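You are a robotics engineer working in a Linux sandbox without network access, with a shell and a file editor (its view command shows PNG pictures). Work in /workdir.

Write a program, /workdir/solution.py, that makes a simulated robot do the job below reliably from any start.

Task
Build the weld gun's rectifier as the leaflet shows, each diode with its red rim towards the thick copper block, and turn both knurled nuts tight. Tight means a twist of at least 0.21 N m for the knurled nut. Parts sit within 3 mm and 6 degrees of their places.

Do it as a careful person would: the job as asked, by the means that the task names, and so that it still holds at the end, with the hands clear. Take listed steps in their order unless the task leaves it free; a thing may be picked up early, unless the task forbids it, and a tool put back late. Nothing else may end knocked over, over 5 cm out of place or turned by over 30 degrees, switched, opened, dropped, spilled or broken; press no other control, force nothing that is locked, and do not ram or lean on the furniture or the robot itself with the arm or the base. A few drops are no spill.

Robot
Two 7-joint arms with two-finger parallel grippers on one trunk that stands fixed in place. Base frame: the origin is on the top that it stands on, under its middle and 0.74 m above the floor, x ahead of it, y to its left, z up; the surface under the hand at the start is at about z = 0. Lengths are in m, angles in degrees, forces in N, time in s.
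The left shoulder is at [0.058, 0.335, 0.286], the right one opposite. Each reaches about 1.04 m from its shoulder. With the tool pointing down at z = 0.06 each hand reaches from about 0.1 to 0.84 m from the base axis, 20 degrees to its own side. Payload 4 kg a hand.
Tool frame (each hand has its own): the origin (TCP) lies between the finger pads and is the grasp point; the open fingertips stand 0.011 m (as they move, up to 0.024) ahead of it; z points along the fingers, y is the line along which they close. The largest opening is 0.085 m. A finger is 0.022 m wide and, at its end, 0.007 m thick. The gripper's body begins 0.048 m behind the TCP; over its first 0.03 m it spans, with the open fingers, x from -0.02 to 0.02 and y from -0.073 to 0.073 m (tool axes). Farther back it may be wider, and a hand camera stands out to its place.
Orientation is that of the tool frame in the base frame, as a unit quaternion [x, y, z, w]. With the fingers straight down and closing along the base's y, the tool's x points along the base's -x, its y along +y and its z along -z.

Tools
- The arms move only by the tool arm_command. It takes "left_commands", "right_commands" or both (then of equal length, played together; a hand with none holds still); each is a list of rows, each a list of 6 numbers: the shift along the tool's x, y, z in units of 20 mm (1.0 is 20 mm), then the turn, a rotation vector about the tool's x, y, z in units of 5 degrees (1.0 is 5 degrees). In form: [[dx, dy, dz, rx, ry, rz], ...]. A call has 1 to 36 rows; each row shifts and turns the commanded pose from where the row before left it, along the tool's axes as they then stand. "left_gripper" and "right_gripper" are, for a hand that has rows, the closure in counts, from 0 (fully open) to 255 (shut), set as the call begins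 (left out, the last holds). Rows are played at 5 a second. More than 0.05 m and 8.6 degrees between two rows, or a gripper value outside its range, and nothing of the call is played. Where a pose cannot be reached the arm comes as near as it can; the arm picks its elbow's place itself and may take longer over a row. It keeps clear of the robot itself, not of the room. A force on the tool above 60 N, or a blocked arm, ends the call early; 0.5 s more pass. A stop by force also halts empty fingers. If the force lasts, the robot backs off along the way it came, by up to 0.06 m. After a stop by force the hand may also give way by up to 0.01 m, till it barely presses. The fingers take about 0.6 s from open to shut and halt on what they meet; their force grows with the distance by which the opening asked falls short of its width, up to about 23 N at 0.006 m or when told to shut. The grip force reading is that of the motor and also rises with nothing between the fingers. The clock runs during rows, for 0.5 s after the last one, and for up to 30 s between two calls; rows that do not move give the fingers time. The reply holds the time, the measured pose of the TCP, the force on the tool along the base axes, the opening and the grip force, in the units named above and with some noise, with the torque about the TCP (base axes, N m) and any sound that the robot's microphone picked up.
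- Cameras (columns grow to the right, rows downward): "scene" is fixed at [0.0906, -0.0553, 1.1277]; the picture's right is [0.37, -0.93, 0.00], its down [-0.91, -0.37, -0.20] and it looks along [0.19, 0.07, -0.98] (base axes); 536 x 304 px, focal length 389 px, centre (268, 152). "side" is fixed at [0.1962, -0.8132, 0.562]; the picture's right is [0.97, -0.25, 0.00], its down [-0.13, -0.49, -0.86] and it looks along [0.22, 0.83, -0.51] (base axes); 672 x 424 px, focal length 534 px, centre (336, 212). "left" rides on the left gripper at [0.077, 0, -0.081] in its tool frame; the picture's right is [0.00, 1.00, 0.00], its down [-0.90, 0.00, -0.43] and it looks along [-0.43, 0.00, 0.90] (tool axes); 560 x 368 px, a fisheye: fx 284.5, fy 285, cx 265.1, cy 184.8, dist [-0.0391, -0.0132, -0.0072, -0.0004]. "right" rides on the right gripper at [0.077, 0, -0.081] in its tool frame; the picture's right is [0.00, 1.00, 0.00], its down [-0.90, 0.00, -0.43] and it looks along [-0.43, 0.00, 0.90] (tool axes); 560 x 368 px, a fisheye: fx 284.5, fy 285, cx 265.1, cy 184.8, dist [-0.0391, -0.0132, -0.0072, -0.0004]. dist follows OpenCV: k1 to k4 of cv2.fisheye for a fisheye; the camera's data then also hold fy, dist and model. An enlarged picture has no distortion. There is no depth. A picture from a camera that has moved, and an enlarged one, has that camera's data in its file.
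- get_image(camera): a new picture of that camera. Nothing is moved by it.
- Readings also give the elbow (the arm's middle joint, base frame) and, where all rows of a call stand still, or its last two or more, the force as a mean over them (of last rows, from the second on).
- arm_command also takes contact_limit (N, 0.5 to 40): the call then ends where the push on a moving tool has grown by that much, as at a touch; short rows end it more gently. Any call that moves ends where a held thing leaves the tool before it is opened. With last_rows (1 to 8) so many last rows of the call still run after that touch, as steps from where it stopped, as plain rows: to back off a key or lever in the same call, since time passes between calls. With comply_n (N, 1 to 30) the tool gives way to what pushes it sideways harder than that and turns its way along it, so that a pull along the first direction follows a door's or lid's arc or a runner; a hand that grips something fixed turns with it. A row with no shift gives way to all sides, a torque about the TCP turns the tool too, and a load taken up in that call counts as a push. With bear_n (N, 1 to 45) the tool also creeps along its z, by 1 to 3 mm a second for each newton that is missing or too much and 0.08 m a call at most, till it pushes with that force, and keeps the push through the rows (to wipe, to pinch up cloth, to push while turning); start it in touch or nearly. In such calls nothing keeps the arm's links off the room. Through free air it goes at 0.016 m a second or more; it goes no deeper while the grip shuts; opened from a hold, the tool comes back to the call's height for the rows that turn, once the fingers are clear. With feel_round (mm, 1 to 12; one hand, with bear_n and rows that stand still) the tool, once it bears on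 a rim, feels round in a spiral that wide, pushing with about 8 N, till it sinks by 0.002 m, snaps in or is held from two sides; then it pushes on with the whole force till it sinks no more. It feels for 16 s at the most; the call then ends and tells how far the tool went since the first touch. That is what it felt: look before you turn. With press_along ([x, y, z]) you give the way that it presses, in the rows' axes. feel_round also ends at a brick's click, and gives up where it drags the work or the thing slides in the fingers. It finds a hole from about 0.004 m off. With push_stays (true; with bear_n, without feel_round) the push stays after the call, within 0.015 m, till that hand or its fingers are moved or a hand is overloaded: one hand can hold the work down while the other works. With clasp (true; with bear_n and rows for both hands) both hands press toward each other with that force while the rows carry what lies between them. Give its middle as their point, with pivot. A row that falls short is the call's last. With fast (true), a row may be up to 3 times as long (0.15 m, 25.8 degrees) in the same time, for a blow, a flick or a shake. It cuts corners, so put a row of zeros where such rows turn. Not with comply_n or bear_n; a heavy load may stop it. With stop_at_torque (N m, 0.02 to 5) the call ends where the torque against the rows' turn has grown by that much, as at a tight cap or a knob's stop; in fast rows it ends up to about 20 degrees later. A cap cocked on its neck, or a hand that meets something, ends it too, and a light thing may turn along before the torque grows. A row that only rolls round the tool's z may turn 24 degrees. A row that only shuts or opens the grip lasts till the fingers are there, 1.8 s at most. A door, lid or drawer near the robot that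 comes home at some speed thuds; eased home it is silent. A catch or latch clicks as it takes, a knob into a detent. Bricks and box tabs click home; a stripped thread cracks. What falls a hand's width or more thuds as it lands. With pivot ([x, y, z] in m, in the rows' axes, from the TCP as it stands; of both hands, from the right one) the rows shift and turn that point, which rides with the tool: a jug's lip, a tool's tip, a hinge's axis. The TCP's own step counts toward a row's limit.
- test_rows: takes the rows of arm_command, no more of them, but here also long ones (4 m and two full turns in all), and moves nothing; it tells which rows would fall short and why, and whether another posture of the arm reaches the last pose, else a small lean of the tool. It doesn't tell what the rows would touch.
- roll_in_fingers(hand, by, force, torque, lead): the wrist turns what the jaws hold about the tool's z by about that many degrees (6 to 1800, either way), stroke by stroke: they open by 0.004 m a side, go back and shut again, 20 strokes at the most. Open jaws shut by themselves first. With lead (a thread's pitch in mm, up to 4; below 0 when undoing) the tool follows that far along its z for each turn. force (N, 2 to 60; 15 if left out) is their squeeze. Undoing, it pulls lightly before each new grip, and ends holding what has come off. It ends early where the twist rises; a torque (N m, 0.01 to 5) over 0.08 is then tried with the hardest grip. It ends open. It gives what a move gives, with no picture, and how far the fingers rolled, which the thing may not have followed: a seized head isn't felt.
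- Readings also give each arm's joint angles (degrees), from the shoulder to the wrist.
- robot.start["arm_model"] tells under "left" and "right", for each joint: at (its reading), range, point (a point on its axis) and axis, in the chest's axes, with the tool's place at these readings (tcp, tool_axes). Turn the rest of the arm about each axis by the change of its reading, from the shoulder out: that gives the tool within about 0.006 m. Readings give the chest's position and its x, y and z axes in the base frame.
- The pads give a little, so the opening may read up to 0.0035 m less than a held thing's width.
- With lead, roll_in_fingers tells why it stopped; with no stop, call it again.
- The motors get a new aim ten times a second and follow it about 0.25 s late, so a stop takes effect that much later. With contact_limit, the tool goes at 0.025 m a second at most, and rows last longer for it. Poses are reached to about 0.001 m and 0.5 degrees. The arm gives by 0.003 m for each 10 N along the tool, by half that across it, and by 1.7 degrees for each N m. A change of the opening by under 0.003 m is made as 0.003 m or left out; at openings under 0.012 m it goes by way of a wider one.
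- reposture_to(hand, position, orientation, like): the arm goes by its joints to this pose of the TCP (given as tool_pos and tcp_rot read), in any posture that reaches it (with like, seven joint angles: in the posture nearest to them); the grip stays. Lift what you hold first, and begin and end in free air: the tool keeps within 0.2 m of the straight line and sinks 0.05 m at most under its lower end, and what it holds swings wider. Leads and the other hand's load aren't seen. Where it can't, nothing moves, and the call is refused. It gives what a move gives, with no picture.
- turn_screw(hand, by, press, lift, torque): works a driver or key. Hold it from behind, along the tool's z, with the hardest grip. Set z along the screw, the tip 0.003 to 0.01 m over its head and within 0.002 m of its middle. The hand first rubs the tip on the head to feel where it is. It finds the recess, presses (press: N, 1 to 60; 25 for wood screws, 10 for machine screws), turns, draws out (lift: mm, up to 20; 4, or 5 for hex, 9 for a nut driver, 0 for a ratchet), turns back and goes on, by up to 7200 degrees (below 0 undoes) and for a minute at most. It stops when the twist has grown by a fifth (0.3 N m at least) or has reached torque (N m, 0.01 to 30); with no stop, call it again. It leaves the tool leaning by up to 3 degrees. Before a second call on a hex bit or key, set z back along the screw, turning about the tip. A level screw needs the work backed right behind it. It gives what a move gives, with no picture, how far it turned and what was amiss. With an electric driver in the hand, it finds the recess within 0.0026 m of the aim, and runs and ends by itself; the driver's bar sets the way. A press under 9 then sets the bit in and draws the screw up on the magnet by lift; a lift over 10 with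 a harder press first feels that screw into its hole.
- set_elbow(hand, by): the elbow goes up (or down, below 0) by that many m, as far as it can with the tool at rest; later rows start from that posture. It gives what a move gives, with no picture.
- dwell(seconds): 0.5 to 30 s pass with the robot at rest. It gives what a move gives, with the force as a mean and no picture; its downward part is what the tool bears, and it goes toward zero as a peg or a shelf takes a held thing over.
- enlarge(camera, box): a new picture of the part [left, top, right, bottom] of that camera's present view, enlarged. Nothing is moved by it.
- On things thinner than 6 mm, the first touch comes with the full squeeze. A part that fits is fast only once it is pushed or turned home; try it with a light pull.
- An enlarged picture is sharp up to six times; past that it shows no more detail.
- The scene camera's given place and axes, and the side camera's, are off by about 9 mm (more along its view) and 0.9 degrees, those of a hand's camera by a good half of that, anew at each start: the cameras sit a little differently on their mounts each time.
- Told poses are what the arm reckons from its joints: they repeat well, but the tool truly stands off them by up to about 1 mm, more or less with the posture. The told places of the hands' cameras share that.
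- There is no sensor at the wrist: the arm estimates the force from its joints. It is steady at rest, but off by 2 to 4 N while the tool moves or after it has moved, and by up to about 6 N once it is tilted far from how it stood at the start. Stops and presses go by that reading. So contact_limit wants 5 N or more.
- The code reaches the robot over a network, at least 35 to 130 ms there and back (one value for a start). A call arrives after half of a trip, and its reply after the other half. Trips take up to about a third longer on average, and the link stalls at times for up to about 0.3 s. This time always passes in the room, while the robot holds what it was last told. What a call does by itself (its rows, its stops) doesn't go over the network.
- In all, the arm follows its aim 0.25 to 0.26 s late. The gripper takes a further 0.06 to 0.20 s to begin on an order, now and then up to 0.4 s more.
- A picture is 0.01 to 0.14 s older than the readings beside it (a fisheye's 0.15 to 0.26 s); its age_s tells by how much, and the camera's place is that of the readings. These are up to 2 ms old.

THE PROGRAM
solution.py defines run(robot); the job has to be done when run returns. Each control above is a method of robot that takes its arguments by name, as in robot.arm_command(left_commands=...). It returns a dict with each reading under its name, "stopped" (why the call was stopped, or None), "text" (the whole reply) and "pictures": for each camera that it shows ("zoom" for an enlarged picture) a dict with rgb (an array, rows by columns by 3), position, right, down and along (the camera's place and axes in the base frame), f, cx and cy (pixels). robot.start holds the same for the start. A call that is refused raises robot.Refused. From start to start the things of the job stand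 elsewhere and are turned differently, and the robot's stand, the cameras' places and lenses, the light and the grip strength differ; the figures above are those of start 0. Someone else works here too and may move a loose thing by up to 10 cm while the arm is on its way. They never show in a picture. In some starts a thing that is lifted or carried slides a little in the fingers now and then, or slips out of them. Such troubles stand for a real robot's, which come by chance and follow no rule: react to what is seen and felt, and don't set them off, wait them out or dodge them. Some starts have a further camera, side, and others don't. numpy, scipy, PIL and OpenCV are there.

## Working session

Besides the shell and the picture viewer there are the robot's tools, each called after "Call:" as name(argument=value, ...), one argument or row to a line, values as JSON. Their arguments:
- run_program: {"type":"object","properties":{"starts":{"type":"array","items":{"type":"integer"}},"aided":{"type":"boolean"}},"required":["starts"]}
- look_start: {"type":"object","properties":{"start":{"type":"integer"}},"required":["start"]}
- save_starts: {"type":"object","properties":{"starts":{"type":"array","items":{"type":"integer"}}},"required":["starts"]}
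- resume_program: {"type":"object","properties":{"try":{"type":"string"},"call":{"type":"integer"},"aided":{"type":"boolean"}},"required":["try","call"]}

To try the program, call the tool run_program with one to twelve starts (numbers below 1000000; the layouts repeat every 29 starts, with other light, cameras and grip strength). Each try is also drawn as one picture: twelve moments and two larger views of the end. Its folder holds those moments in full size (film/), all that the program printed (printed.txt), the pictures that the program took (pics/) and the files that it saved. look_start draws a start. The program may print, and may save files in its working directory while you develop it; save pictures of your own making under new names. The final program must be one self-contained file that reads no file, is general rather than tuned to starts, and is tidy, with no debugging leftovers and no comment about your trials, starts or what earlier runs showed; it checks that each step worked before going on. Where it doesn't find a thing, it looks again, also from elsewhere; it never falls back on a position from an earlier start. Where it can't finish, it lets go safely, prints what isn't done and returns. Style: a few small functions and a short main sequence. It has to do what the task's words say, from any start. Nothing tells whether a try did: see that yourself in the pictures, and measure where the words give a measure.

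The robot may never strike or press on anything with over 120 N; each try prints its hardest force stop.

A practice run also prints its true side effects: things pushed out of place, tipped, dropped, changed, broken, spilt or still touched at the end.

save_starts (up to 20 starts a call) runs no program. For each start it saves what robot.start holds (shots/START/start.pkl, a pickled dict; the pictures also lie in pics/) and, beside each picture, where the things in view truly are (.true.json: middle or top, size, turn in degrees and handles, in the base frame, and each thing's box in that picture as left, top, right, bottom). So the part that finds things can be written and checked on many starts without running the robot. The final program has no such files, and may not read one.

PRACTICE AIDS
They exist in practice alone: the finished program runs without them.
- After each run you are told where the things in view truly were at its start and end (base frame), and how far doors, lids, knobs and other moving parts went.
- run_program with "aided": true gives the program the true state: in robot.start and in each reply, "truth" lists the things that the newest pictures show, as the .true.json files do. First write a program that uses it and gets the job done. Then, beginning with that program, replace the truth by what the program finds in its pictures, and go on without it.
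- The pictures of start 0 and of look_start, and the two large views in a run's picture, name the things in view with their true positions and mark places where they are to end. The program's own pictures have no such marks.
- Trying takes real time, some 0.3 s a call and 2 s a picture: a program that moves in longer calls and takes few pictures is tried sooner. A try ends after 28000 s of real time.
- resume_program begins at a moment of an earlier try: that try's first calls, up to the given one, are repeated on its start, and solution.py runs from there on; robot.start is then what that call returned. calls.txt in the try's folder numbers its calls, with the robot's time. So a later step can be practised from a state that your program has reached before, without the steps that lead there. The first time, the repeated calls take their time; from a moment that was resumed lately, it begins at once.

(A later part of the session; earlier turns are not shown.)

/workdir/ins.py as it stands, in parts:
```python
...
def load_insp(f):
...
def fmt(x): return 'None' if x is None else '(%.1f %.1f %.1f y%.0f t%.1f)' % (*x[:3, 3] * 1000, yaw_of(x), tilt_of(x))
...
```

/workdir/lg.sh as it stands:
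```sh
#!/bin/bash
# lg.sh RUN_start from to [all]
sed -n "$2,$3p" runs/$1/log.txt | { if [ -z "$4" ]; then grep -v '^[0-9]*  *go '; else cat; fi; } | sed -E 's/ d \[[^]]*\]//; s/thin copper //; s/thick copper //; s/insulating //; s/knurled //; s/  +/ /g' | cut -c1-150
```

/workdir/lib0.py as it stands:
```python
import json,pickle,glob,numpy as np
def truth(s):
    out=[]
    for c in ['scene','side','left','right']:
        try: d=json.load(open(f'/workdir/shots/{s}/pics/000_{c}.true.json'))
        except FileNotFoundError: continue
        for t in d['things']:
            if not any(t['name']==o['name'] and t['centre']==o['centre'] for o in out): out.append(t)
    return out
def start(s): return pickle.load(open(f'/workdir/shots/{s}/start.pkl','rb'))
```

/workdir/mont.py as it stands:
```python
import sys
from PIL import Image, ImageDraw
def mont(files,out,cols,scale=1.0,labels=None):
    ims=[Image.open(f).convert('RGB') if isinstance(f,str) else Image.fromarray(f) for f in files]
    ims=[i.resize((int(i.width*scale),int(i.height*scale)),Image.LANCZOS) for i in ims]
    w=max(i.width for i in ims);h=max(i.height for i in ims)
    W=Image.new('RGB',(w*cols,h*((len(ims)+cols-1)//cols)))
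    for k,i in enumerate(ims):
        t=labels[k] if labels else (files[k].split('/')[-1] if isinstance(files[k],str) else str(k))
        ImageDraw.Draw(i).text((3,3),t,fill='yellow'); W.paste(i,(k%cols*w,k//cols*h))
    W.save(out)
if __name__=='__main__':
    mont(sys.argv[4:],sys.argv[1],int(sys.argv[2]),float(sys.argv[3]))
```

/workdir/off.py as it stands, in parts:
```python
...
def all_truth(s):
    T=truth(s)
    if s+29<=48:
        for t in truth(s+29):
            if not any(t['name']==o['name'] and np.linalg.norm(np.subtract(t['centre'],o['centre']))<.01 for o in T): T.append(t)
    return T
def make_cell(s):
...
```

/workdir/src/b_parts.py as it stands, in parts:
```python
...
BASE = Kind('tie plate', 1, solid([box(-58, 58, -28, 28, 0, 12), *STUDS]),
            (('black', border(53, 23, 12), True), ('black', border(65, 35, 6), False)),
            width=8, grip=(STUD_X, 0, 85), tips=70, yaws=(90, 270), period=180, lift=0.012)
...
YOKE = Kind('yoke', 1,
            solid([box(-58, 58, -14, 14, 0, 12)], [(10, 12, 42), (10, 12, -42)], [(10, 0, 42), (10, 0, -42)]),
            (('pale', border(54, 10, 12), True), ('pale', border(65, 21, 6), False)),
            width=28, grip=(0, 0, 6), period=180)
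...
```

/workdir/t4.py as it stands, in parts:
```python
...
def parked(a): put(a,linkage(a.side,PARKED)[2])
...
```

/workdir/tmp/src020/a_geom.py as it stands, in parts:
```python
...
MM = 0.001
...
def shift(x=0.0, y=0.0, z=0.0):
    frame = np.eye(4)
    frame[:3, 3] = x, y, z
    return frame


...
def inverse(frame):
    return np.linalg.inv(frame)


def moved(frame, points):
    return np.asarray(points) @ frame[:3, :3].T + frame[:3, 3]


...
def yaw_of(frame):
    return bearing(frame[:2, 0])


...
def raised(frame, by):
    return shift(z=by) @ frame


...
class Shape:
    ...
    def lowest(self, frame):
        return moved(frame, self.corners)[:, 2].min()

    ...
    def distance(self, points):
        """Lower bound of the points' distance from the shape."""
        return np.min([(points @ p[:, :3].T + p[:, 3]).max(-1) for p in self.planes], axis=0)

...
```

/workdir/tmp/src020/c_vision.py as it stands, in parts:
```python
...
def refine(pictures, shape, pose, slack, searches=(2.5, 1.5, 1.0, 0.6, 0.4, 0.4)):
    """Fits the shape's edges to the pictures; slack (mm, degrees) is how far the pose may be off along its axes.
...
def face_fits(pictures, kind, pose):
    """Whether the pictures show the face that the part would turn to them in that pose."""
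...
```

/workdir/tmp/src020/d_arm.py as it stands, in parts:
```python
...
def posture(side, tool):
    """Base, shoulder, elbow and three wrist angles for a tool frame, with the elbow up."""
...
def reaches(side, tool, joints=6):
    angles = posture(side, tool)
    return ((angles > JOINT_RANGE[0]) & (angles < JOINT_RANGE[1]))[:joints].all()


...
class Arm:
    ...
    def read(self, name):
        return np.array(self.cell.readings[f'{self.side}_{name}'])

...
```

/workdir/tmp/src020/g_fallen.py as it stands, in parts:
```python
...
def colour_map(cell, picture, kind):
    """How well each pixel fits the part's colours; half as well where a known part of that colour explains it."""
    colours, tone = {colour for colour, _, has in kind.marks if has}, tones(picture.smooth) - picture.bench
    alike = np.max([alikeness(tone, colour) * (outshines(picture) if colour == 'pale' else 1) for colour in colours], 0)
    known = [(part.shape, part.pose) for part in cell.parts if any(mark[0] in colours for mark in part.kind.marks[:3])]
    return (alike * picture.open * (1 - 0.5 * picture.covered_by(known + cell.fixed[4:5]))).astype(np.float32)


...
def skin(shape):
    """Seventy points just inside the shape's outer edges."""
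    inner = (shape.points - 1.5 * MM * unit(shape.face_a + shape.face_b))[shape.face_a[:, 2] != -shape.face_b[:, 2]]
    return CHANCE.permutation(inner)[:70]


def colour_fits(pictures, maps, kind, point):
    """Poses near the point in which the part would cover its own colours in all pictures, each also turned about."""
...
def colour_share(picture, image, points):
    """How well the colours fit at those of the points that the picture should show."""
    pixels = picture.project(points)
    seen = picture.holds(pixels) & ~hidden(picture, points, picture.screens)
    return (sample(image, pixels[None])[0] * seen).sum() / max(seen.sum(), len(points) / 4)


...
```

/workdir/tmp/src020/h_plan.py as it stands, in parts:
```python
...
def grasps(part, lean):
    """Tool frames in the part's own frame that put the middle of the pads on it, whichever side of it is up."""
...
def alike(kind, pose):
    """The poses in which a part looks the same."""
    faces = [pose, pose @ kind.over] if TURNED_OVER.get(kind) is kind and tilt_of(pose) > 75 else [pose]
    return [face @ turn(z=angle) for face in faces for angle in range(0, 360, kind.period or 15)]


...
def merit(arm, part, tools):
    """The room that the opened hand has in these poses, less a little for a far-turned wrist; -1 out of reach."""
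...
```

```bash
cd /workdir && sed -n 84,99p runs/028_start135/log.txt | cut -c1-140; sed -n 258,280p runs/028_start135/log.txt | cut -c1-160; cat > tmp/a135.py <<'E'
exec(open('/workdir/t4.py').read().split("if __name__")[0])
c=make_cell(19)
for p in c.parts: print(p.kind.name,(p.pose[:3,3]*1000).round(),round(yaw_of(p.pose)))
for s,f in c.fixed[4:]: print((f[:3,3]*1000).round(), yaw_of(f))
yoke=[p for p in c.parts if p.kind is YOKE][0]
for a in c.arms: parked(a)
for lean in (0,10,20,30,47,-10,-20,-30,-47):
  for a in c.arms:
    for g in grasps(yoke,lean):
      for pose in alike(YOKE,yoke.pose):
        tool=pose@g
        print(a.side,lean,round(yaw_of(pose)),[bool(reaches(a.side,t)) for t in (tool,raised(tool,.03),tool@shift(z=-.08))],posture(a.side,tool).round(),posture(a.side,tool@shift(z=-.08)).round(), '%.4f'%merit(a,yoke,[tool,raised(tool,.03),tool@shift(z=-.08)]))
E
python3 tmp/a135.py
```

```text
121   see l thrust puck (357.9 -162.6 0.0 y0.0 t0.0) d [0.7 1.5 0.0 | 0.0 0.0 0.0] score 0.09 #40
121   see l thrust puck (291.1 -130.9 0.0 y0.0 t0.0) d [0.7 -0.2 0.0 | 0.0 0.0 0.0] score 0.12 #41
121   see l disc spring (429.9 -135.3 14.0 y0.0 t0.0) d [-1.0 -0.6 0.0 | 0.0 0.0 0.0] score 0.68 #42
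121   see l knurled nut (171.4 53.5 -0.0 y0.0 t0.0) d [-0.1 0.1 -0.0 | 0.0 0.0 0.0] score 0.66 #43
121   see l knurled nut (462.1 -247.7 -0.0 y0.0 t0.0) d [0.2 -3.9 -0.0 | 0.0 0.0 0.0] score 0.69 #44
121   see l sleeve (235.5 121.7 6.0 y0.0 t0.0) d [-6.3 -3.4 -0.0 | 0.0 0.0 0.0] score 0.87 #45
121   see l sleeve (235.6 169.7 6.0 y0.0 t0.0) d [-6.2 -2.0 -0.0 | 0.0 0.0 0.0] score 0.87 #46
129  go l (560.0 200.0 480.0 y0.0 t42.0) elbow 0.01 [ 21   1  -2  89  20  53 -31] 
129   see l yoke (1173.5 -685.1 -0.0 y125.2 t0.0) d [5.3 -2.0 -0.0 | -0.0 -0.0 -0.8] score 0.47 #47
133  go l (658.4 330.0 724.1 y0.0 t62.0) elbow 0.00 [ 4  8  6 50 -2 60  1] 
137  go r (360.0 -200.0 460.0 y0.0 t20.0) elbow 0.03 [ 11 -11 -16  91   6  81 -27] 
137   see r thick copper block (319.5 -153.6 -0.0 y152.9 t0.0) d [0.3 0.6 -0.0 | 0.0 -0.0 -0.1] score 0.78 #48
140  go r (560.0 -200.0 480.0 y0.0 t42.0) elbow 0.01 [  9   1 -16  88  21  53 -31] 
144  go r (420.0 -360.0 420.0 y40.0 t5.0) elbow 0.01 [-11   4  -3  82  -3  91  48] 
144   see r thrust puck (57.3 -227.9 0.0 y0.0 t0.0) d [-3.8 -0.0 0.0 | 0.0 0.0 0.0] score 0.78 #49
144 PICK sleeve right (235.5 121.7 74.7 y75.0 t0.0) lean 0 0.012 
672   see l thrust puck (316.9 -13.8 71.4 y-15.1 t0.2) d [-1.2 -0.1 -0.6 | 0.1 -0.2 -0.0] score 0.83 #141
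672  seat thrust puck True -1.126 (316.9 -13.8 71.4 y-15.1 t0.2) [-1.   1.9  3.4] 
677   see l thrust puck (318.6 -14.0 71.9 y-15.1 t1.5) d [1.8 0.2 -0.6 | 0.2 -1.5 0.0] score 0.77 #142
677 PICK disc spring left (429.9 -135.3 33.5 y-45.0 t0.0) lean 0 0.010 
684  go l (429.9 -135.3 113.5 y-45.0 t0.0) elbow 0.05 [ 61  49  20  69 -16  65   4] 
684   see l disc spring (430.1 -134.7 14.1 y-45.0 t0.0) d [-0.3 0.5 0.1 | 0.0 0.0 0.0] score 0.78 #143
686   see l disc spring (430.3 -134.9 14.1 y-45.0 t0.0) d [0.2 0.0 0.1 | 0.0 0.0 0.0] score 0.86 #144
693  grip l disc spring 42.500 (429.8 -135.3 34.0 y-45.0 t0.1) [-0.4  0.4  1.2] 
694   see l disc spring (431.0 -133.8 34.6 y-45.0 t0.2) d [-0.0 1.0 0.3 | 0.1 0.1 -0.0] score 0.85 #145
700  go l (317.9 -13.7 144.7 y-45.5 t0.2) elbow 0.05 [ 68  28  21 105 -13  50   5] 
700   see l disc spring (318.8 -12.6 124.2 y-45.4 t0.2) d [-0.3 0.1 0.3 | 0.0 0.1 -0.0] score 0.83 #146
700   see l tie plate (318.2 -12.8 -0.1 y164.5 t0.0) d [0.5 -0.1 -0.1 | -0.0 -0.0 0.0] score 0.61 #147
700   see l thrust puck (318.5 -13.9 72.6 y-15.1 t0.0) d [0.4 -0.0 0.1 | 0.0 0.0 0.0] score 0.61 #148
708   see l disc spring (318.3 -14.2 90.0 y-45.0 t0.1) d [0.3 -0.2 -0.0 | 0.0 -0.1 0.0] score 0.85 #149
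708   see l tie plate (317.9 -12.7 0.2 y164.9 t0.0) d [0.1 0.1 0.2 | 0.0 0.0 0.2] score 0.57 #150
712   see l disc spring (318.2 -14.8 82.6 y-45.0 t0.1) d [0.3 -0.1 -0.0 | 0.0 -0.2 0.0] score 0.81 #151
712  seat disc spring True 0.596 (318.2 -14.8 82.6 y-45.0 t0.1) [-0.9  1.7  2.6] 
716   see l disc spring (318.3 -14.5 82.4 y-45.0 t0.1) d [-0.2 0.2 0.4 | 0.0 0.1 -0.0] score 0.84 #152
716 TROUBLE the yoke cannot be brought within reach 
722  go l (358.6 18.0 240.0 y37.0 t0.0) elbow 0.06 [ 72  22  36  95 -14  67 -69] 
722   see l tie plate (318.1 -13.2 -0.0 y164.9 t0.0) d [-0.4 0.4 -0.0 | -0.0 -0.0 -0.0] score 0.72 #153
722   see l disc spring (318.3 -14.3 82.0 y-45.0 t0.1) d [-0.7 0.3 0.0 | -0.0 -0.1 0.0] score 0.92 #154
722 TROUBLE the yoke cannot be brought within reach 
tie plate [317. -13.   0.] 165
sleeve [235. 169.   6.] -90
sleeve [235. 121.   6.] -90
insulating board [430. 200.  14.] -90
thin copper plate [330. 200.   0.] -172
diode [245. 313.   0.] -131
thick copper block [ 320. -156.    0.] 153
diode [106. -15.   0.] 114
thin copper plate [409. 386.   0.] -157
thrust puck [  58. -233.    0.] -11
disc spring [ 430. -135.   14.] -90
yoke [ 306. -368.    0.] 153
knurled nut [ 462. -246.    0.] 76
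knurled nut [171.  53.   0.] 65
[510.  49.   0.] 4.0
[610.  56.   0.] 0.0
left 0 153 [False, False, False] [-71.  86.   0.   0.  94. 136.] [-71.  80.   0.   0. 100. 136.] -1.0000
left 0 -27 [False, False, False] [-71.  86.   0.  -0.  94. -44.] [-71.  80.   0.  -0. 100. -44.] -1.0000
right 0 153 [False, False, False] [  -9.   31.  143.    0.    6. -162.] [  -9.   14.  138.    0.   27. -162.] -1.0000
right 0 -27 [False, False, True] [ -9.  31. 143.  -0.   6.  18.] [ -9.  14. 138.  -0.  27.  18.] -1.0000
left 10 153 [False, False, False] [-68.  87.   0.  -7. 101. 138.] [-67.  81.   0.  -7. 107. 138.] -1.0000
left 10 -27 [True, True, True] [-74.  71.  35.   8.  67. -49.] [-75.  65.  35.   8.  74. -49.] 0.0110
right 10 153 [False, False, False] [ -12.   33.  133.    7.   23. -171.] [ -13.   21.  127.    4.   41. -169.] -1.0000
right 10 -27 [False, False, False] [  -4.   31.  153. -163.   14. -173.] [ -2.   9. 149. -18.  14.  42.] -1.0000
left 20 153 [False, False, False] [-65.  88.   0. -13. 108. 139.] [-64.  83.   0. -13. 113. 139.] -1.0000
left 20 -27 [True, True, True] [-77.  66.  51.  19.  52. -61.] [-79.  58.  54.  19.  57. -61.] 0.0005
right 20 153 [False, False, False] [ -14.   38.  124.    7.   38. -174.] [ -15.   29.  116.    5.   54. -172.] -1.0000
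right 20 -27 [False, False, False] [   5.   40.  163. -164.   41. -162.] [  11.    9.  160. -110.   13.  147.] -1.0000
left 30 153 [False, False, False] [-63.  89.   0. -19. 114. 140.] [-62.  85.   0. -19. 119. 140.] -1.0000
left 30 -27 [True, True, True] [-81.  63.  62.  37.  42. -79.] [-84.  55.  67.  35.  47. -79.] -0.8691
right 30 153 [False, False, False] [ -16.   44.  115.    7.   51. -175.] [ -17.   38.  106.    5.   66. -173.] -1.0000
right 30 -27 [False, False, False] [  19.   75.  177. -159.   93. -137.] [  39.   27.  173. -137.   41. -153.] -1.0000
left 47 153 [False, False, False] [-60.  93.   0. -29. 125. 138.] [-59.  90.   0. -29. 129. 138.] -1.0000
left 47 -27 [True, True, True] [ -87.   64.   73.   73.   41. -117.] [ -92.   56.   81.   70.   45. -118.] -0.8042
right 47 153 [False, False, False] [ -18.   56.  100.    7.   71. -176.] [ -19.   54.   87.    6.   86. -175.] -1.0000
right 47 -27 [False, False, False] [  62.  122.  180. -128.  112.  -66.] [ 100.   87.  180. -138.   62.  -66.] -1.0000
left -10 153 [True, True, True] [-74.  71.  35.   8.  67. 131.] [-75.  65.  35.   8.  74. 131.] 0.0094
left -10 -27 [False, False, False] [-68.  87.   0.  -7. 101. -42.] [-67.  81.   0.  -7. 107. -42.] -1.0000
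right -10 153 [False, False, False] [  -4.   31.  153. -163.   14.    7.] [  -2.    9.  149.  -18.   14. -138.] -1.0000
right -10 -27 [True, True, True] [-12.  33. 133.   7.  23.   9.] [-13.  21. 127.   4.  41.  11.] 0.0118
left -20 153 [True, True, True] [-77.  66.  51.  19.  52. 119.] [-79.  58.  54.  19.  57. 119.] 0.0005
left -20 -27 [False, False, False] [-65.  88.   0. -13. 108. -41.] [-64.  83.   0. -13. 113. -41.] -1.0000
right -20 153 [False, False, False] [   5.   40.  163. -164.   41.   18.] [  11.    9.  160. -110.   13.  -33.] -1.0000
right -20 -27 [True, True, True] [-14.  38. 124.   7.  38.   6.] [-15.  29. 116.   5.  54.   8.] 0.0119
left -30 153 [True, True, True] [-81.  63.  62.  37.  42. 101.] [-84.  55.  67.  35.  47. 101.] -0.8309
left -30 -27 [False, False, False] [-63.  89.   0. -19. 114. -40.] [-62.  85.   0. -19. 119. -40.] -1.0000
right -30 153 [False, False, False] [  19.   75.  177. -159.   93.   43.] [  39.   27.  173. -137.   41.   27.] -1.0000
right -30 -27 [True, True, True] [-16.  44. 115.   7.  51.   5.] [-17.  38. 106.   5.  66.   7.] 0.0076
left -47 153 [True, True, True] [-87.  64.  73.  73.  41.  63.] [-92.  56.  81.  70.  45.  62.] -0.8958
left -47 -27 [False, False, False] [-60.  93.   0. -29. 125. -42.] [-59.  90.   0. -29. 129. -42.] -1.0000
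right -47 153 [False, False, False] [  62.  122.  180. -128.  112.  114.] [ 100.   87.  180. -138.   62.  114.] -1.0000
right -47 -27 [True, True, True] [-18.  56. 100.   7.  71.   4.] [-19.  54.  87.   6.  86.   5.] 0.0119
```

```bash
cd /workdir && ./lg.sh 028_start143 161 232 all | cut -c1-220; cat runs/028_start143/printed.txt | head -40
```

```text
350 PICK plate left (234.9 -48.0 19.3 y-102.1 t10.0) lean 10 0.011 
360 go r (658.4 -330.0 724.1 y0.0 t62.0) elbow 0.01 [-6 8 -8 49 4 60 -2] 
366 go l (237.8 -34.5 98.1 y-102.1 t10.0) elbow 0.07 [ 39 30 -26 118 14 28 29] 
366 see l plate (225.2 -47.3 0.0 y-101.8 t0.0) score 0.75 #84
369 see l plate (225.3 -46.9 -0.0 y-102.4 t0.0) score 0.05 #85
369 TROUBLE the plate is not where it was 
374 go l (245.6 -94.0 290.0 y-66.4 t0.0) elbow 0.05 [ 52 24 -22 81 9 77 -8] 
379 go l (279.8 62.2 180.0 y30.9 t0.0) elbow 0.01 [ 51 15 0 116 0 50 -81] 
383 go l (262.2 -7.8 180.0 y-59.1 t0.0) elbow 0.05 [ 44 21 -20 107 10 52 -9] 
391 go l (191.4 60.8 180.0 y150.9 t0.0) elbow 0.02 [ 50 10 -15 123 3 48 142] 
391 INSPECT plate [236. 36. 10.] 0.150 (227.7 36.4 26.1 y74.4 t16.6) #86
403 go l (360.0 200.0 460.0 y0.0 t20.0) elbow 0.01 [ 34 -10 0 91 11 83 -34] 
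409 go l (500.1 -185.1 180.0 y66.8 t0.0) elbow 0.00 [ 50 60 2 32 -2 88 -116] 
418 go l (429.4 -238.0 180.0 y-173.2 t0.0) elbow 0.05 [ 50 62 -30 32 26 90 108] 
421 go l (433.1 -211.9 180.0 y156.8 t0.0) elbow 0.08 [ 45 59 -37 40 31 87 136] 
421 INSPECT plate [ 480. -232. 10.] 0.000 (495.4 -224.6 15.3 y-31.5 t16.7) #87
437 go l (658.4 330.0 724.1 y0.0 t62.0) elbow 0.02 [-12 8 -16 50 6 60 -2] 
439 unwound left [-2 8 -2 50 0 60 0] 
443 go r (360.0 -200.0 460.0 y0.0 t20.0) elbow 0.04 [ 3 -11 -22 91 5 81 -25] 
447 go r (658.4 -330.0 724.1 y0.0 t62.0) elbow 0.01 [ -7 9 -10 49 3 60 -1] 
450 go l (560.0 200.0 480.0 y0.0 t42.0) elbow 0.01 [ 14 1 -10 88 20 52 -31] 
453 go l (658.4 330.0 724.1 y0.0 t62.0) elbow 0.01 [-1 8 -2 49 0 61 0] 
457 go r (560.0 -200.0 480.0 y0.0 t42.0) elbow 0.01 [ 8 1 -16 88 20 53 -31] 
460 go r (658.4 -330.0 724.1 y0.0 t62.0) elbow 0.01 [-6 8 -8 50 2 60 -1] 
464 go l (420.0 360.0 420.0 y-40.0 t5.0) elbow 0.01 [-10 4 -2 82 -4 91 48] 
468 go l (658.4 330.0 724.1 y0.0 t62.0) elbow 0.01 [-1 8 -1 50 1 60 0] 
472 go r (420.0 -360.0 420.0 y40.0 t5.0) elbow 0.01 [-15 4 -7 82 -3 91 47] 
476 go r (658.4 -330.0 724.1 y0.0 t62.0) elbow 0.01 [-5 8 -6 50 2 60 0] 
481 go l (300.0 20.0 420.0 y-70.0 t15.0) elbow 0.01 [ 22 1 -26 86 -5 79 22] 
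485 go l (277.9 105.0 180.0 y34.7 t0.0) elbow 0.02 [ 33 12 -15 121 4 48 -85] 
490 go l (265.0 34.1 180.0 y-55.3 t0.0) elbow 0.07 [ 29 20 -34 112 14 52 -15] 
498 go l (189.9 97.8 180.0 y154.7 t0.0) elbow 0.04 [ 23 8 -40 127 6 47 138] 
498 INSPECT plate [236. 76. 10.] 0.345 (230.0 33.2 15.9 y74.7 t15.0) #88
510 go l (658.4 330.0 724.1 y0.0 t62.0) elbow 0.00 [ 2 8 3 50 -2 60 1] 
514 go r (300.0 -20.0 420.0 y70.0 t15.0) elbow 0.01 [ 19 2 -30 86 -5 78 22] 
518 go r (516.5 -22.3 178.5 y90.9 t20.0) elbow 0.07 [ 18 30 -25 99 26 36 33] 
522 go r (636.0 -5.7 270.0 y29.4 t0.0) elbow 0.02 [ 27 57 -13 21 11 102 -2] 
530 go r (528.3 -111.1 270.0 y-120.6 t0.0) elbow 0.01 [ 30 30 8 73 -4 78 -142] 
530 INSPECT plate [568. -44. 10.] 0.119 (421.6 10.9 11.1 y5.1 t1.0) #89
540 go r (658.4 -330.0 724.1 y0.0 t62.0) elbow 0.01 [-4 8 -6 50 2 60 -1] 
544 go l (400.0 300.0 420.0 y50.0 t15.0) elbow 0.01 [ 14 -1 -3 89 14 86 -68] 
548 go l (658.4 330.0 724.1 y0.0 t62.0) elbow 0.00 [ 2 8 3 50 -2 60 1] 
552 go r (400.0 -300.0 420.0 y-50.0 t15.0) elbow 0.00 [ 7 -2 -10 89 13 86 -66] 
556 go r (658.4 -330.0 724.1 y0.0 t62.0) elbow 0.01 [-4 8 -5 49 1 60 0] 
560 go l (660.0 0.0 400.0 y-20.0 t35.0) elbow 0.01 [ 31 28 0 64 9 55 -15] 
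564 go l (658.4 330.0 724.1 y0.0 t62.0) elbow 0.00 [ 4 8 5 50 -2 61 1] 
568 go r (660.0 0.0 400.0 y20.0 t35.0) elbow 0.03 [ 26 28 -12 63 17 56 -20] 
572 go r (658.4 -330.0 724.1 y0.0 t62.0) elbow 0.01 [-5 8 -7 50 2 60 -1] 
574 TEXT 189, -0.3409, 0.7021]
left joints allow a turn about the tool's z of: [190.0, -160.0]
chest position: [-0.0001, -0.0, 0.2859]
chest axes: [[1.0, 0.0001, 0.0], [-0.0001, 1.0, 0.0001], [0.0, -0.0001, 1.0]]
stops so far: 1, the hardest at 60 N
stopped in row 9 (left hand): the force on the tool passed its limit at 60 N (the readings are from after the stop); the commanded pose is now the mea
576 TEXT 9, -0.3409, 0.7021]
left joints allow a turn about the tool's z of: [190.0, -160.0]
chest position: [-0.0001, 0.0001, 0.2859]
chest axes: [[1.0, 0.0002, 0.0], [-0.0002, 1.0, 0.0001], [0.0, -0.0001, 1.0]]
stops so far: 2, the hardest at 60 N
stopped in row 5 (left hand): the force on the tool passed its limit at 60 N (the readings are from after the stop); the commanded pose is now the mea
579 TEXT 189, -0.3409, 0.7021]
left joints allow a turn about the tool's z of: [190.0, -160.0]
chest position: [-0.0001, -0.0, 0.2859]
chest axes: [[1.0, 0.0001, 0.0], [-0.0001, 1.0, 0.0001], [0.0, -0.0001, 1.0]]
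stops so far: 3, the hardest at 60 N
stopped in row 7 (left hand): the force on the tool passed its limit at 60 N (the readings are from after the stop); the commanded pose is now the mea
579 INSPECT plate [168. 596. 10.] 0 None #90
586 go l (695.8 -119.3 241.0 y78.3 t20.0) elbow 0.01 [ 37 57 13 29 -14 74 -110] 
591 go l (694.4 -206.7 173.0 y-40.2 t40.0) elbow 0.02 [37 55 -7 58 11 28 -7] 
596 go l (608.5 -222.5 241.0 y-158.7 t20.0) elbow 0.04 [ 41 61 -29 25 30 77 107] 
596 INSPECT plate [ 748. -252. 10.] 0.076 (744.1 -210.2 18.2 y-46.8 t7.1) #91
610 go l (609.2 -64.4 240.0 y112.2 t0.0) elbow 0.01 [ 36 61 0 17 0 101 -147] 
```

```bash
cd /workdir && python3 mont.py tmp/o.png 2 1.0 runs/028_start143/pics/000_scene.png runs/028_start143/pics/000_left.png $(ls runs/028_start143/pics/000_side.png 2>/dev/null) runs/028_start143/pics/000_right.png; python3 - <<'E'
exec(open('/workdir/off.py').read())
for t in all_truth(27): print(t['name'],np.round(t['centre'],3),t.get('size'),t.get('yaw'))
E
grep -n "stopped" runs/028_start143/calls.txt | head -20 | cut -c1-250
```

```text
tie plate [ 0.701 -0.039  0.056] [0.116, 0.056, 0.111] -3.0
insulating sleeve [ 0.431 -0.115  0.043] [0.014, 0.014, 0.075] 0.0
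insulating sleeve [ 0.479 -0.115  0.043] [0.014, 0.014, 0.075] 0.0
insulating board [0.4   0.08  0.016] [0.112, 0.052, 0.004] 0.0
thin copper plate [ 0.432 -0.014  0.006] [0.108, 0.072, 0.012] -154.0
welding diode [ 0.48  -0.224  0.007] [0.048, 0.048, 0.014] 75.0
thick copper block [ 0.752 -0.204  0.008] [0.108, 0.072, 0.016] 135.0
welding diode [ 0.569 -0.044  0.007] [0.048, 0.048, 0.014] -124.0
thin copper plate [ 0.237 -0.049  0.006] [0.108, 0.072, 0.012] -102.0
thrust puck [ 0.645 -0.199  0.007] [0.04, 0.04, 0.014] 83.0
disc spring [0.735 0.08  0.017] [0.044, 0.044, 0.006] 0.0
steel yoke [ 0.986 -0.056  0.006] [0.116, 0.028, 0.012] -155.0
knurled nut [0.884 0.001 0.009] [0.028, 0.028, 0.017] 86.0
knurled nut [0.845 0.094 0.009] [0.028, 0.028, 0.017] -63.0
leaflet [0.563 0.286 0.133] [0.42, 0.193, 0.265] -13.0
```

View /workdir/tmp/o.png

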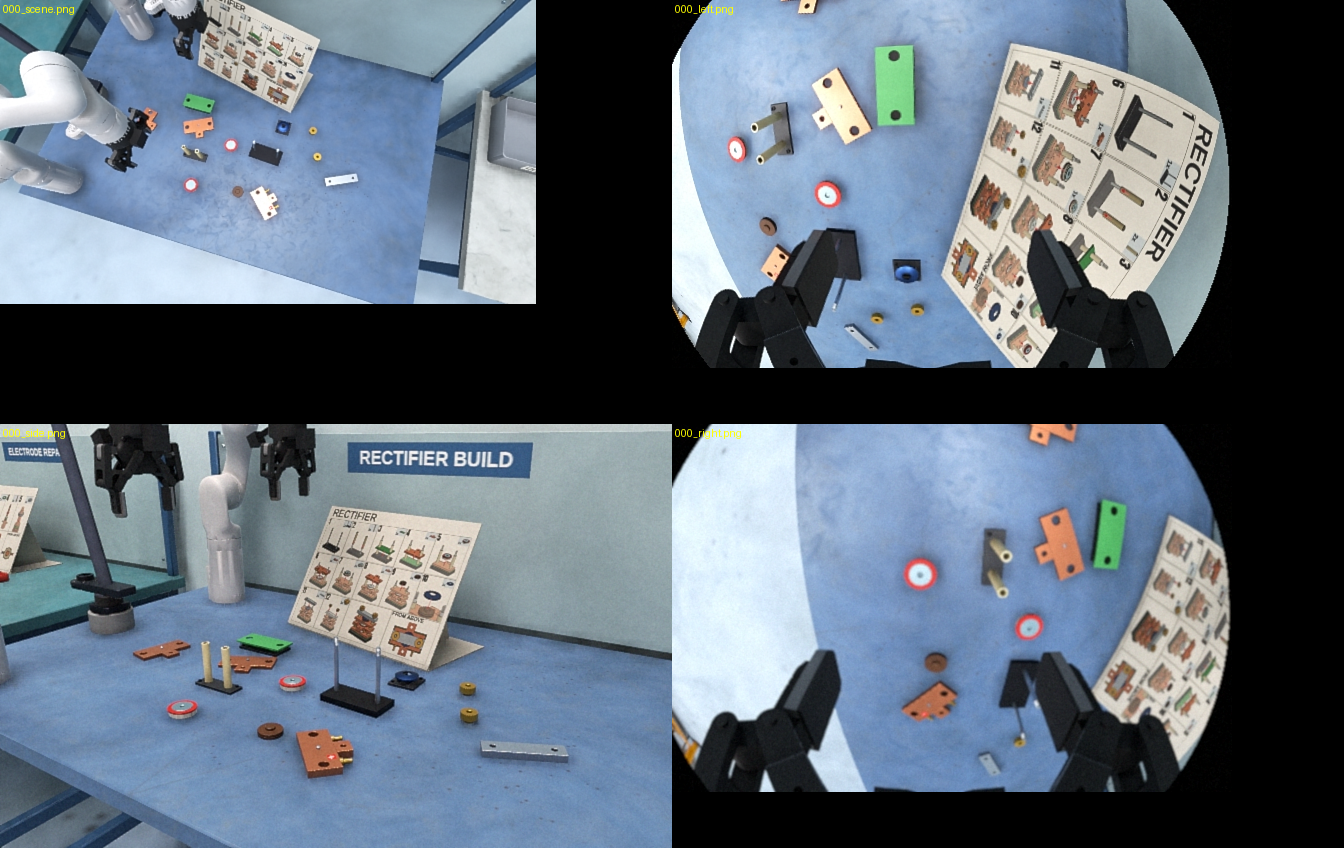

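```bash
cd /workdir && R=runs/028_start143; python3 mont.py tmp/o.png 2 0.7 $R/see086.jpg $R/see088.jpg $R/see096.jpg $R/see103.jpg $R/see097.jpg $R/see099.jpg $R/see135.jpg $R/see138.jpg; cat tmp/y2.py; cat tmp/z8.py
```

```text
exec(open('/workdir/ins.py').read())
c,pics,kind,point,pose=load_insp(sys.argv[1])
ims=[]
for p in pics:
    im=p.smooth.clip(0,255).astype(np.uint8).copy(); m=colour_map(c,p,kind)
    for u in visible_edges(p,kind.shape,pose,p.screens)[1]: cv2.circle(im,tuple(int(x+.5) for x in u),1,(255,0,255),-1)
    k=380/im.shape[0]; f=lambda a:cv2.resize(a,(int(im.shape[1]*k),380))
    ims.append(np.vstack([f(im),f(np.dstack([m*255]*3).astype(np.uint8))]))
cv2.imwrite('tmp/o.png',np.hstack(ims)[...,::-1])
exec(open('/workdir/ins.py').read())
from multiprocessing import Pool
cv2.setNumThreads(1)
cases=[]
for f in sorted(glob.glob('runs/01[78]*/log.txt')):
    for l in open(f):
        m=re.search(r'INSPECT ([a-z ]+) \[.*\] (\S+) \(.*#(\d+)',l)
        if m and (float(m.group(2))>.45 and ('018' in f or 'diode' in l or 'yoke' in l) or ('start113' in f and int(m.group(3)) in (182,184,194)) or ('start115' in f and m.group(3)=='315')): cases.append((f[:-7]+'insp%03d.pkl'%int(m.group(3)),float(m.group(2))))
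def one(cs):
    c,pics,kind,pt,pose=load_insp(cs[0]); out=[]
    for _ in range(4):
        sc,p=fit_anyhow(c,pics,kind,pt); out.append(sc)
    return cs[0][5:],kind.name,cs[1],np.round(out,2),fmt(p),fmt(pose)
with Pool(2) as P: res=P.map(one,cases,1)
for r in res: print(*r)
```

View /workdir/tmp/o.png

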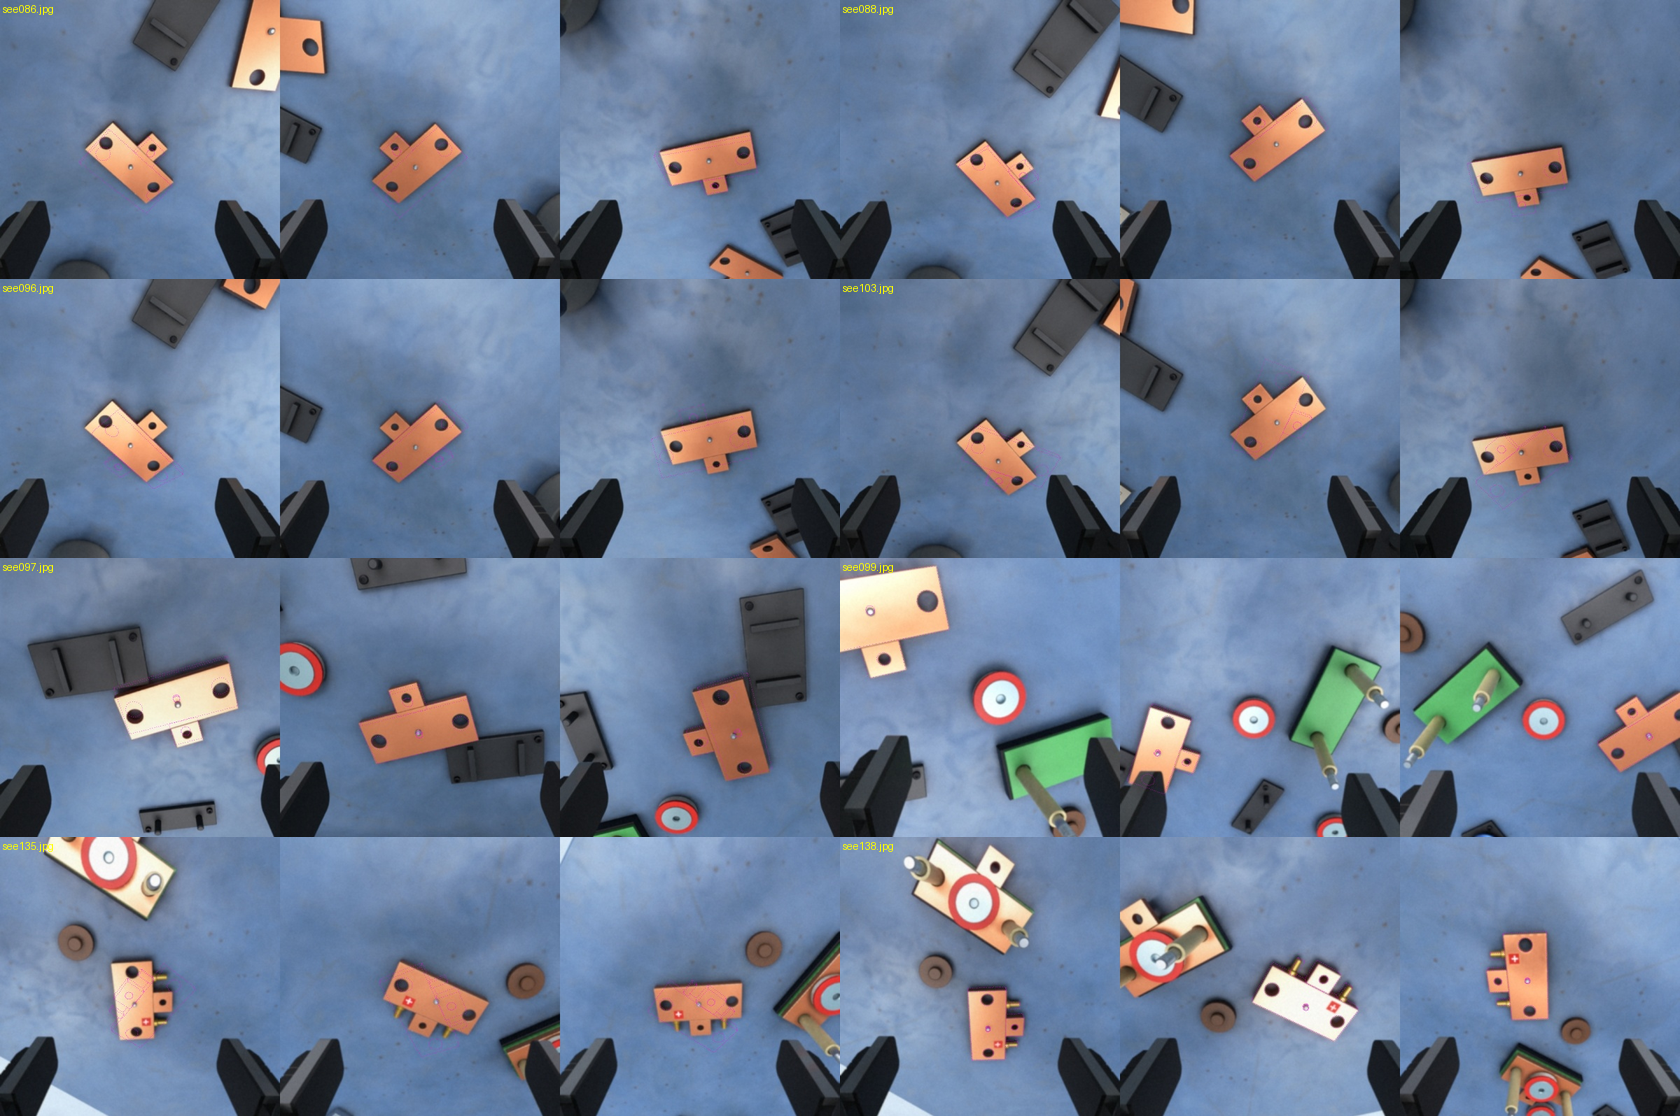

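```bash
cd /workdir && python3 tmp/y2.py runs/028_start143/insp086.pkl && cp tmp/o.png tmp/o1.png && python3 tmp/y2.py runs/028_start143/insp135.pkl && cp tmp/o.png tmp/o2.png && python3 tmp/y2.py runs/028_start142/insp116.pkl && cp tmp/o.png tmp/o3.png && python3 tmp/y2.py runs/028_start137/insp125.pkl && cp tmp/o.png tmp/o4.png && python3 mont.py tmp/o.png 2 0.7 tmp/o1.png tmp/o2.png tmp/o3.png tmp/o4.png
```

```text
(no output)
```

View /workdir/tmp/o.png

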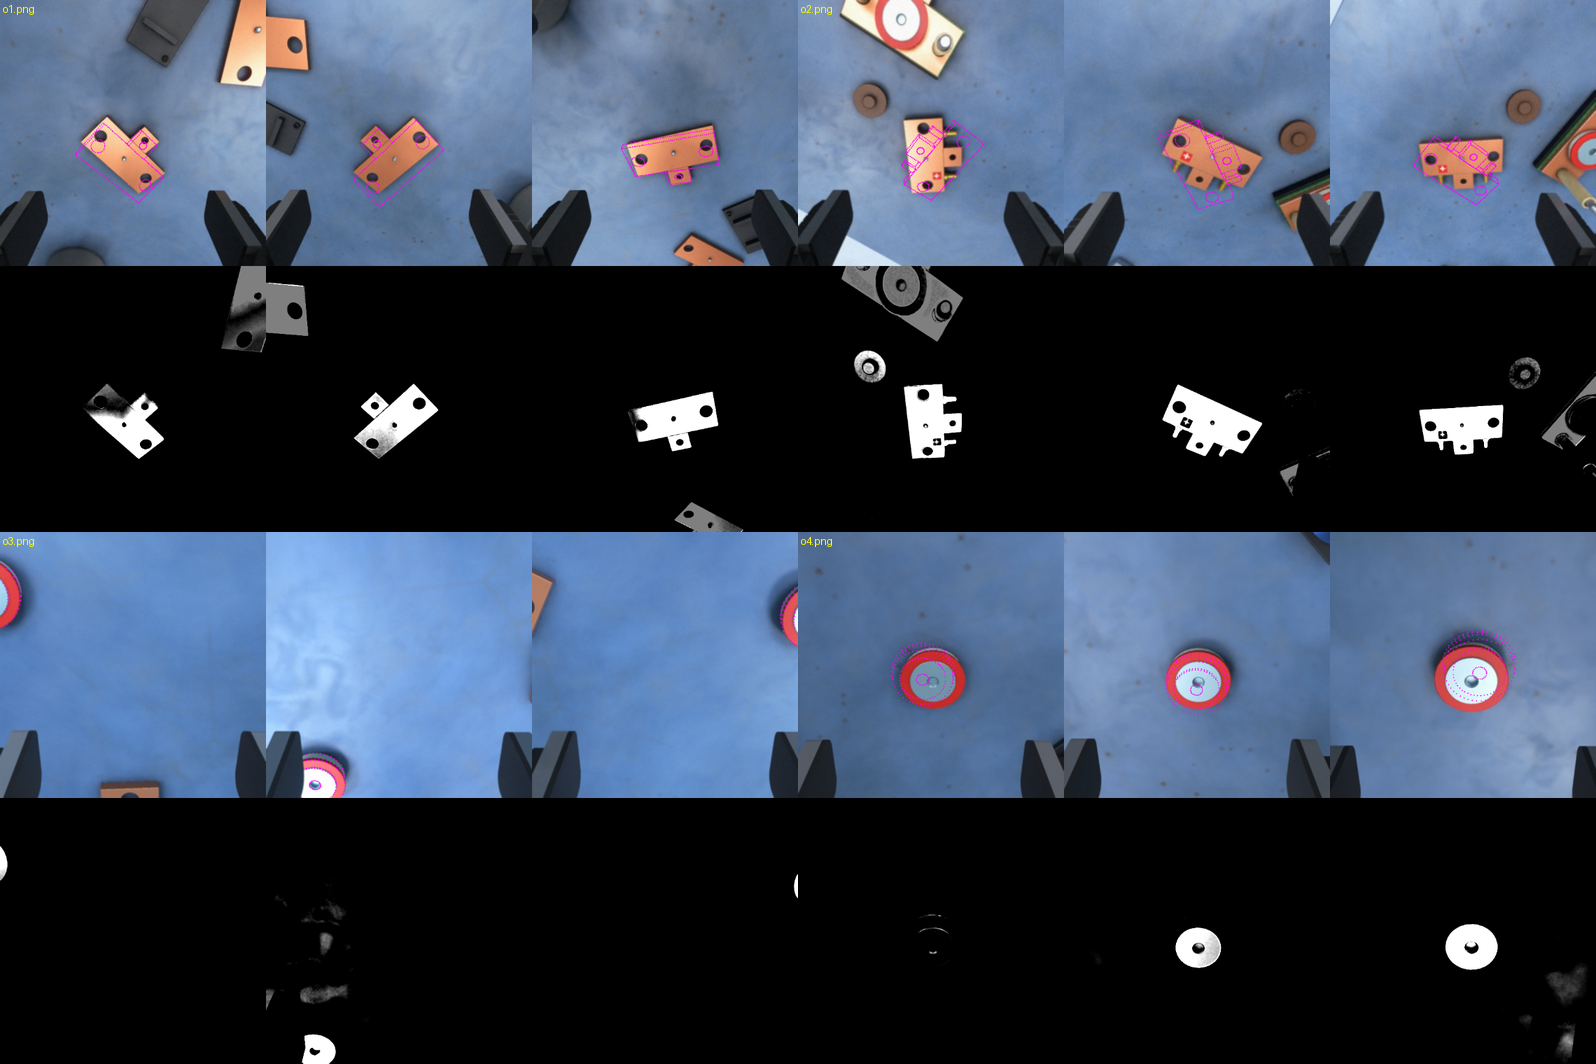

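```bash
cd /workdir && cat > tmp/b1.py <<'E'
exec(open('/workdir/ins.py').read())
from multiprocessing import Pool
cv2.setNumThreads(1)
def parts_of(cell,pictures,kind,start,maps):
    shape=kind.shape
    pose, edges = refine(pictures, shape, start, (4, 4, 4, 6, 6, 6 * (kind.period > 0)), (4, 2.5, 1.5, 1, 0.6, 0.4))
    taken = any(part.shape.distance(moved(inverse(part.pose) @ pose, np.multiply(kind.grip, MM))) < -1.5 * MM for part in cell.parts if part.kind is not BASE)
    share = np.median([colour_share(*shown, moved(pose, skin(shape))) for shown in zip(pictures, maps)])
    return edges,taken,shape.lowest(pose)*1000,face_fits(pictures,kind,pose),share,pose
def one(f):
    c,pics,kind,pt,pose=load_insp(f); maps=[colour_map(c,p,kind) for p in pics]
    r=sorted([parts_of(c,pics,kind,s,maps) for s in colour_fits(pics,maps,kind,pt)],key=lambda x:-x[0])[:3]
    return f+'\n'+'\n'.join('   edges %.2f taken %d low %.1f face %d share %.2f '%x[:5]+fmt(x[5]) for x in r)
fs=['runs/028_start143/insp%03d.pkl'%n for n in (86,88,96,103,108,97,100,107,135,136)]
with Pool(2) as P:
    for r in P.map(one,fs,1): print(r)
E
time python3 tmp/b1.py
```

```text
runs/028_start143/insp086.pkl
   edges 0.77 taken 0 low -3.4 face 0 share 0.65 (231.0 37.4 8.7 y74 t178.9)
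   edges 0.74 taken 0 low -0.3 face 1 share 0.61 (230.9 37.4 0.6 y-105 t1.0)
   edges 0.33 taken 0 low -0.6 face 0 share 0.50 (229.9 38.3 11.5 y-105 t177.5)
runs/028_start143/insp088.pkl
   edges 0.20 taken 0 low -0.2 face 0 share 0.53 (228.3 34.0 3.7 y-111 t3.8)
   edges 0.19 taken 0 low 1.0 face 1 share 0.48 (227.8 33.4 14.0 y71 t175.0)
   edges 0.17 taken 0 low 0.8 face 1 share 0.37 (228.3 33.7 13.7 y-109 t175.0)
runs/028_start143/insp096.pkl
   edges 0.77 taken 0 low -4.0 face 0 share 0.72 (231.0 37.4 8.1 y75 t179.7)
   edges 0.77 taken 0 low -3.9 face 0 share 0.66 (231.0 37.4 8.1 y75 t179.7)
   edges 0.77 taken 0 low -3.9 face 0 share 0.72 (231.0 37.4 8.1 y75 t179.7)
runs/028_start143/insp103.pkl
   edges 0.11 taken 0 low 5.7 face 0 share 0.60 (220.8 53.5 22.0 y132 t170.1)
   edges 0.10 taken 0 low 7.1 face 0 share 0.54 (219.7 53.4 20.0 y132 t174.4)
   edges 0.10 taken 0 low 1.5 face 0 share 0.58 (219.2 52.8 7.0 y-48 t6.3)
runs/028_start143/insp108.pkl
   edges 0.12 taken 0 low 2.1 face 1 share 0.58 (249.8 30.3 14.1 y-75 t178.5)
   edges 0.12 taken 0 low 1.8 face 1 share 0.52 (250.6 34.8 20.9 y-85 t168.8)
   edges 0.12 taken 0 low 2.2 face 1 share 0.40 (249.8 30.3 14.3 y104 t178.5)
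runs/028_start143/insp097.pkl
   edges 0.79 taken 0 low -0.3 face 0 share 0.37 (471.9 32.1 11.8 y8 t176.0)
   edges 0.78 taken 0 low -0.5 face 0 share 0.38 (471.8 32.2 11.7 y9 t176.0)
   edges 0.39 taken 0 low -0.3 face 0 share 0.23 (471.8 33.7 11.9 y-171 t176.0)
runs/028_start143/insp100.pkl
   edges 0.79 taken 0 low -0.6 face 0 share 0.42 (471.7 31.7 11.9 y9 t174.7)
   edges 0.76 taken 0 low -0.4 face 1 share 0.42 (471.3 32.4 4.0 y-171 t5.1)
   edges 0.75 taken 0 low -0.2 face 0 share 0.43 (471.7 31.9 12.0 y9 t175.1)
runs/028_start143/insp107.pkl
   edges 0.79 taken 0 low -0.7 face 0 share 0.53 (471.9 31.8 11.5 y9 t175.0)
   edges 0.76 taken 0 low -0.7 face 1 share 0.47 (471.5 32.3 3.5 y-171 t5.0)
   edges 0.75 taken 0 low -0.9 face 1 share 0.52 (471.5 32.3 3.6 y-171 t5.2)
runs/028_start143/insp135.pkl
   edges 0.76 taken 0 low -3.9 face 0 share 0.82 (743.0 -213.0 12.1 y134 t179.5)
   edges 0.75 taken 0 low -3.9 face 0 share 0.79 (743.0 -213.0 12.1 y134 t179.5)
   edges 0.71 taken 0 low -0.2 face 1 share 0.80 (743.1 -213.0 0.1 y-46 t0.5)
runs/028_start143/insp136.pkl
   edges 0.24 taken 0 low -0.5 face 0 share 0.69 (761.0 -197.0 0.4 y133 t1.0)
   edges 0.21 taken 0 low 0.0 face 0 share 0.41 (760.9 -197.3 0.6 y-48 t0.7)
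   edges 0.18 taken 0 low -3.9 face 0 share 0.43 (761.3 -199.1 2.7 y-50 t6.5)
real	0m27.478s
user	0m52.956s
sys	0m0.396s
```

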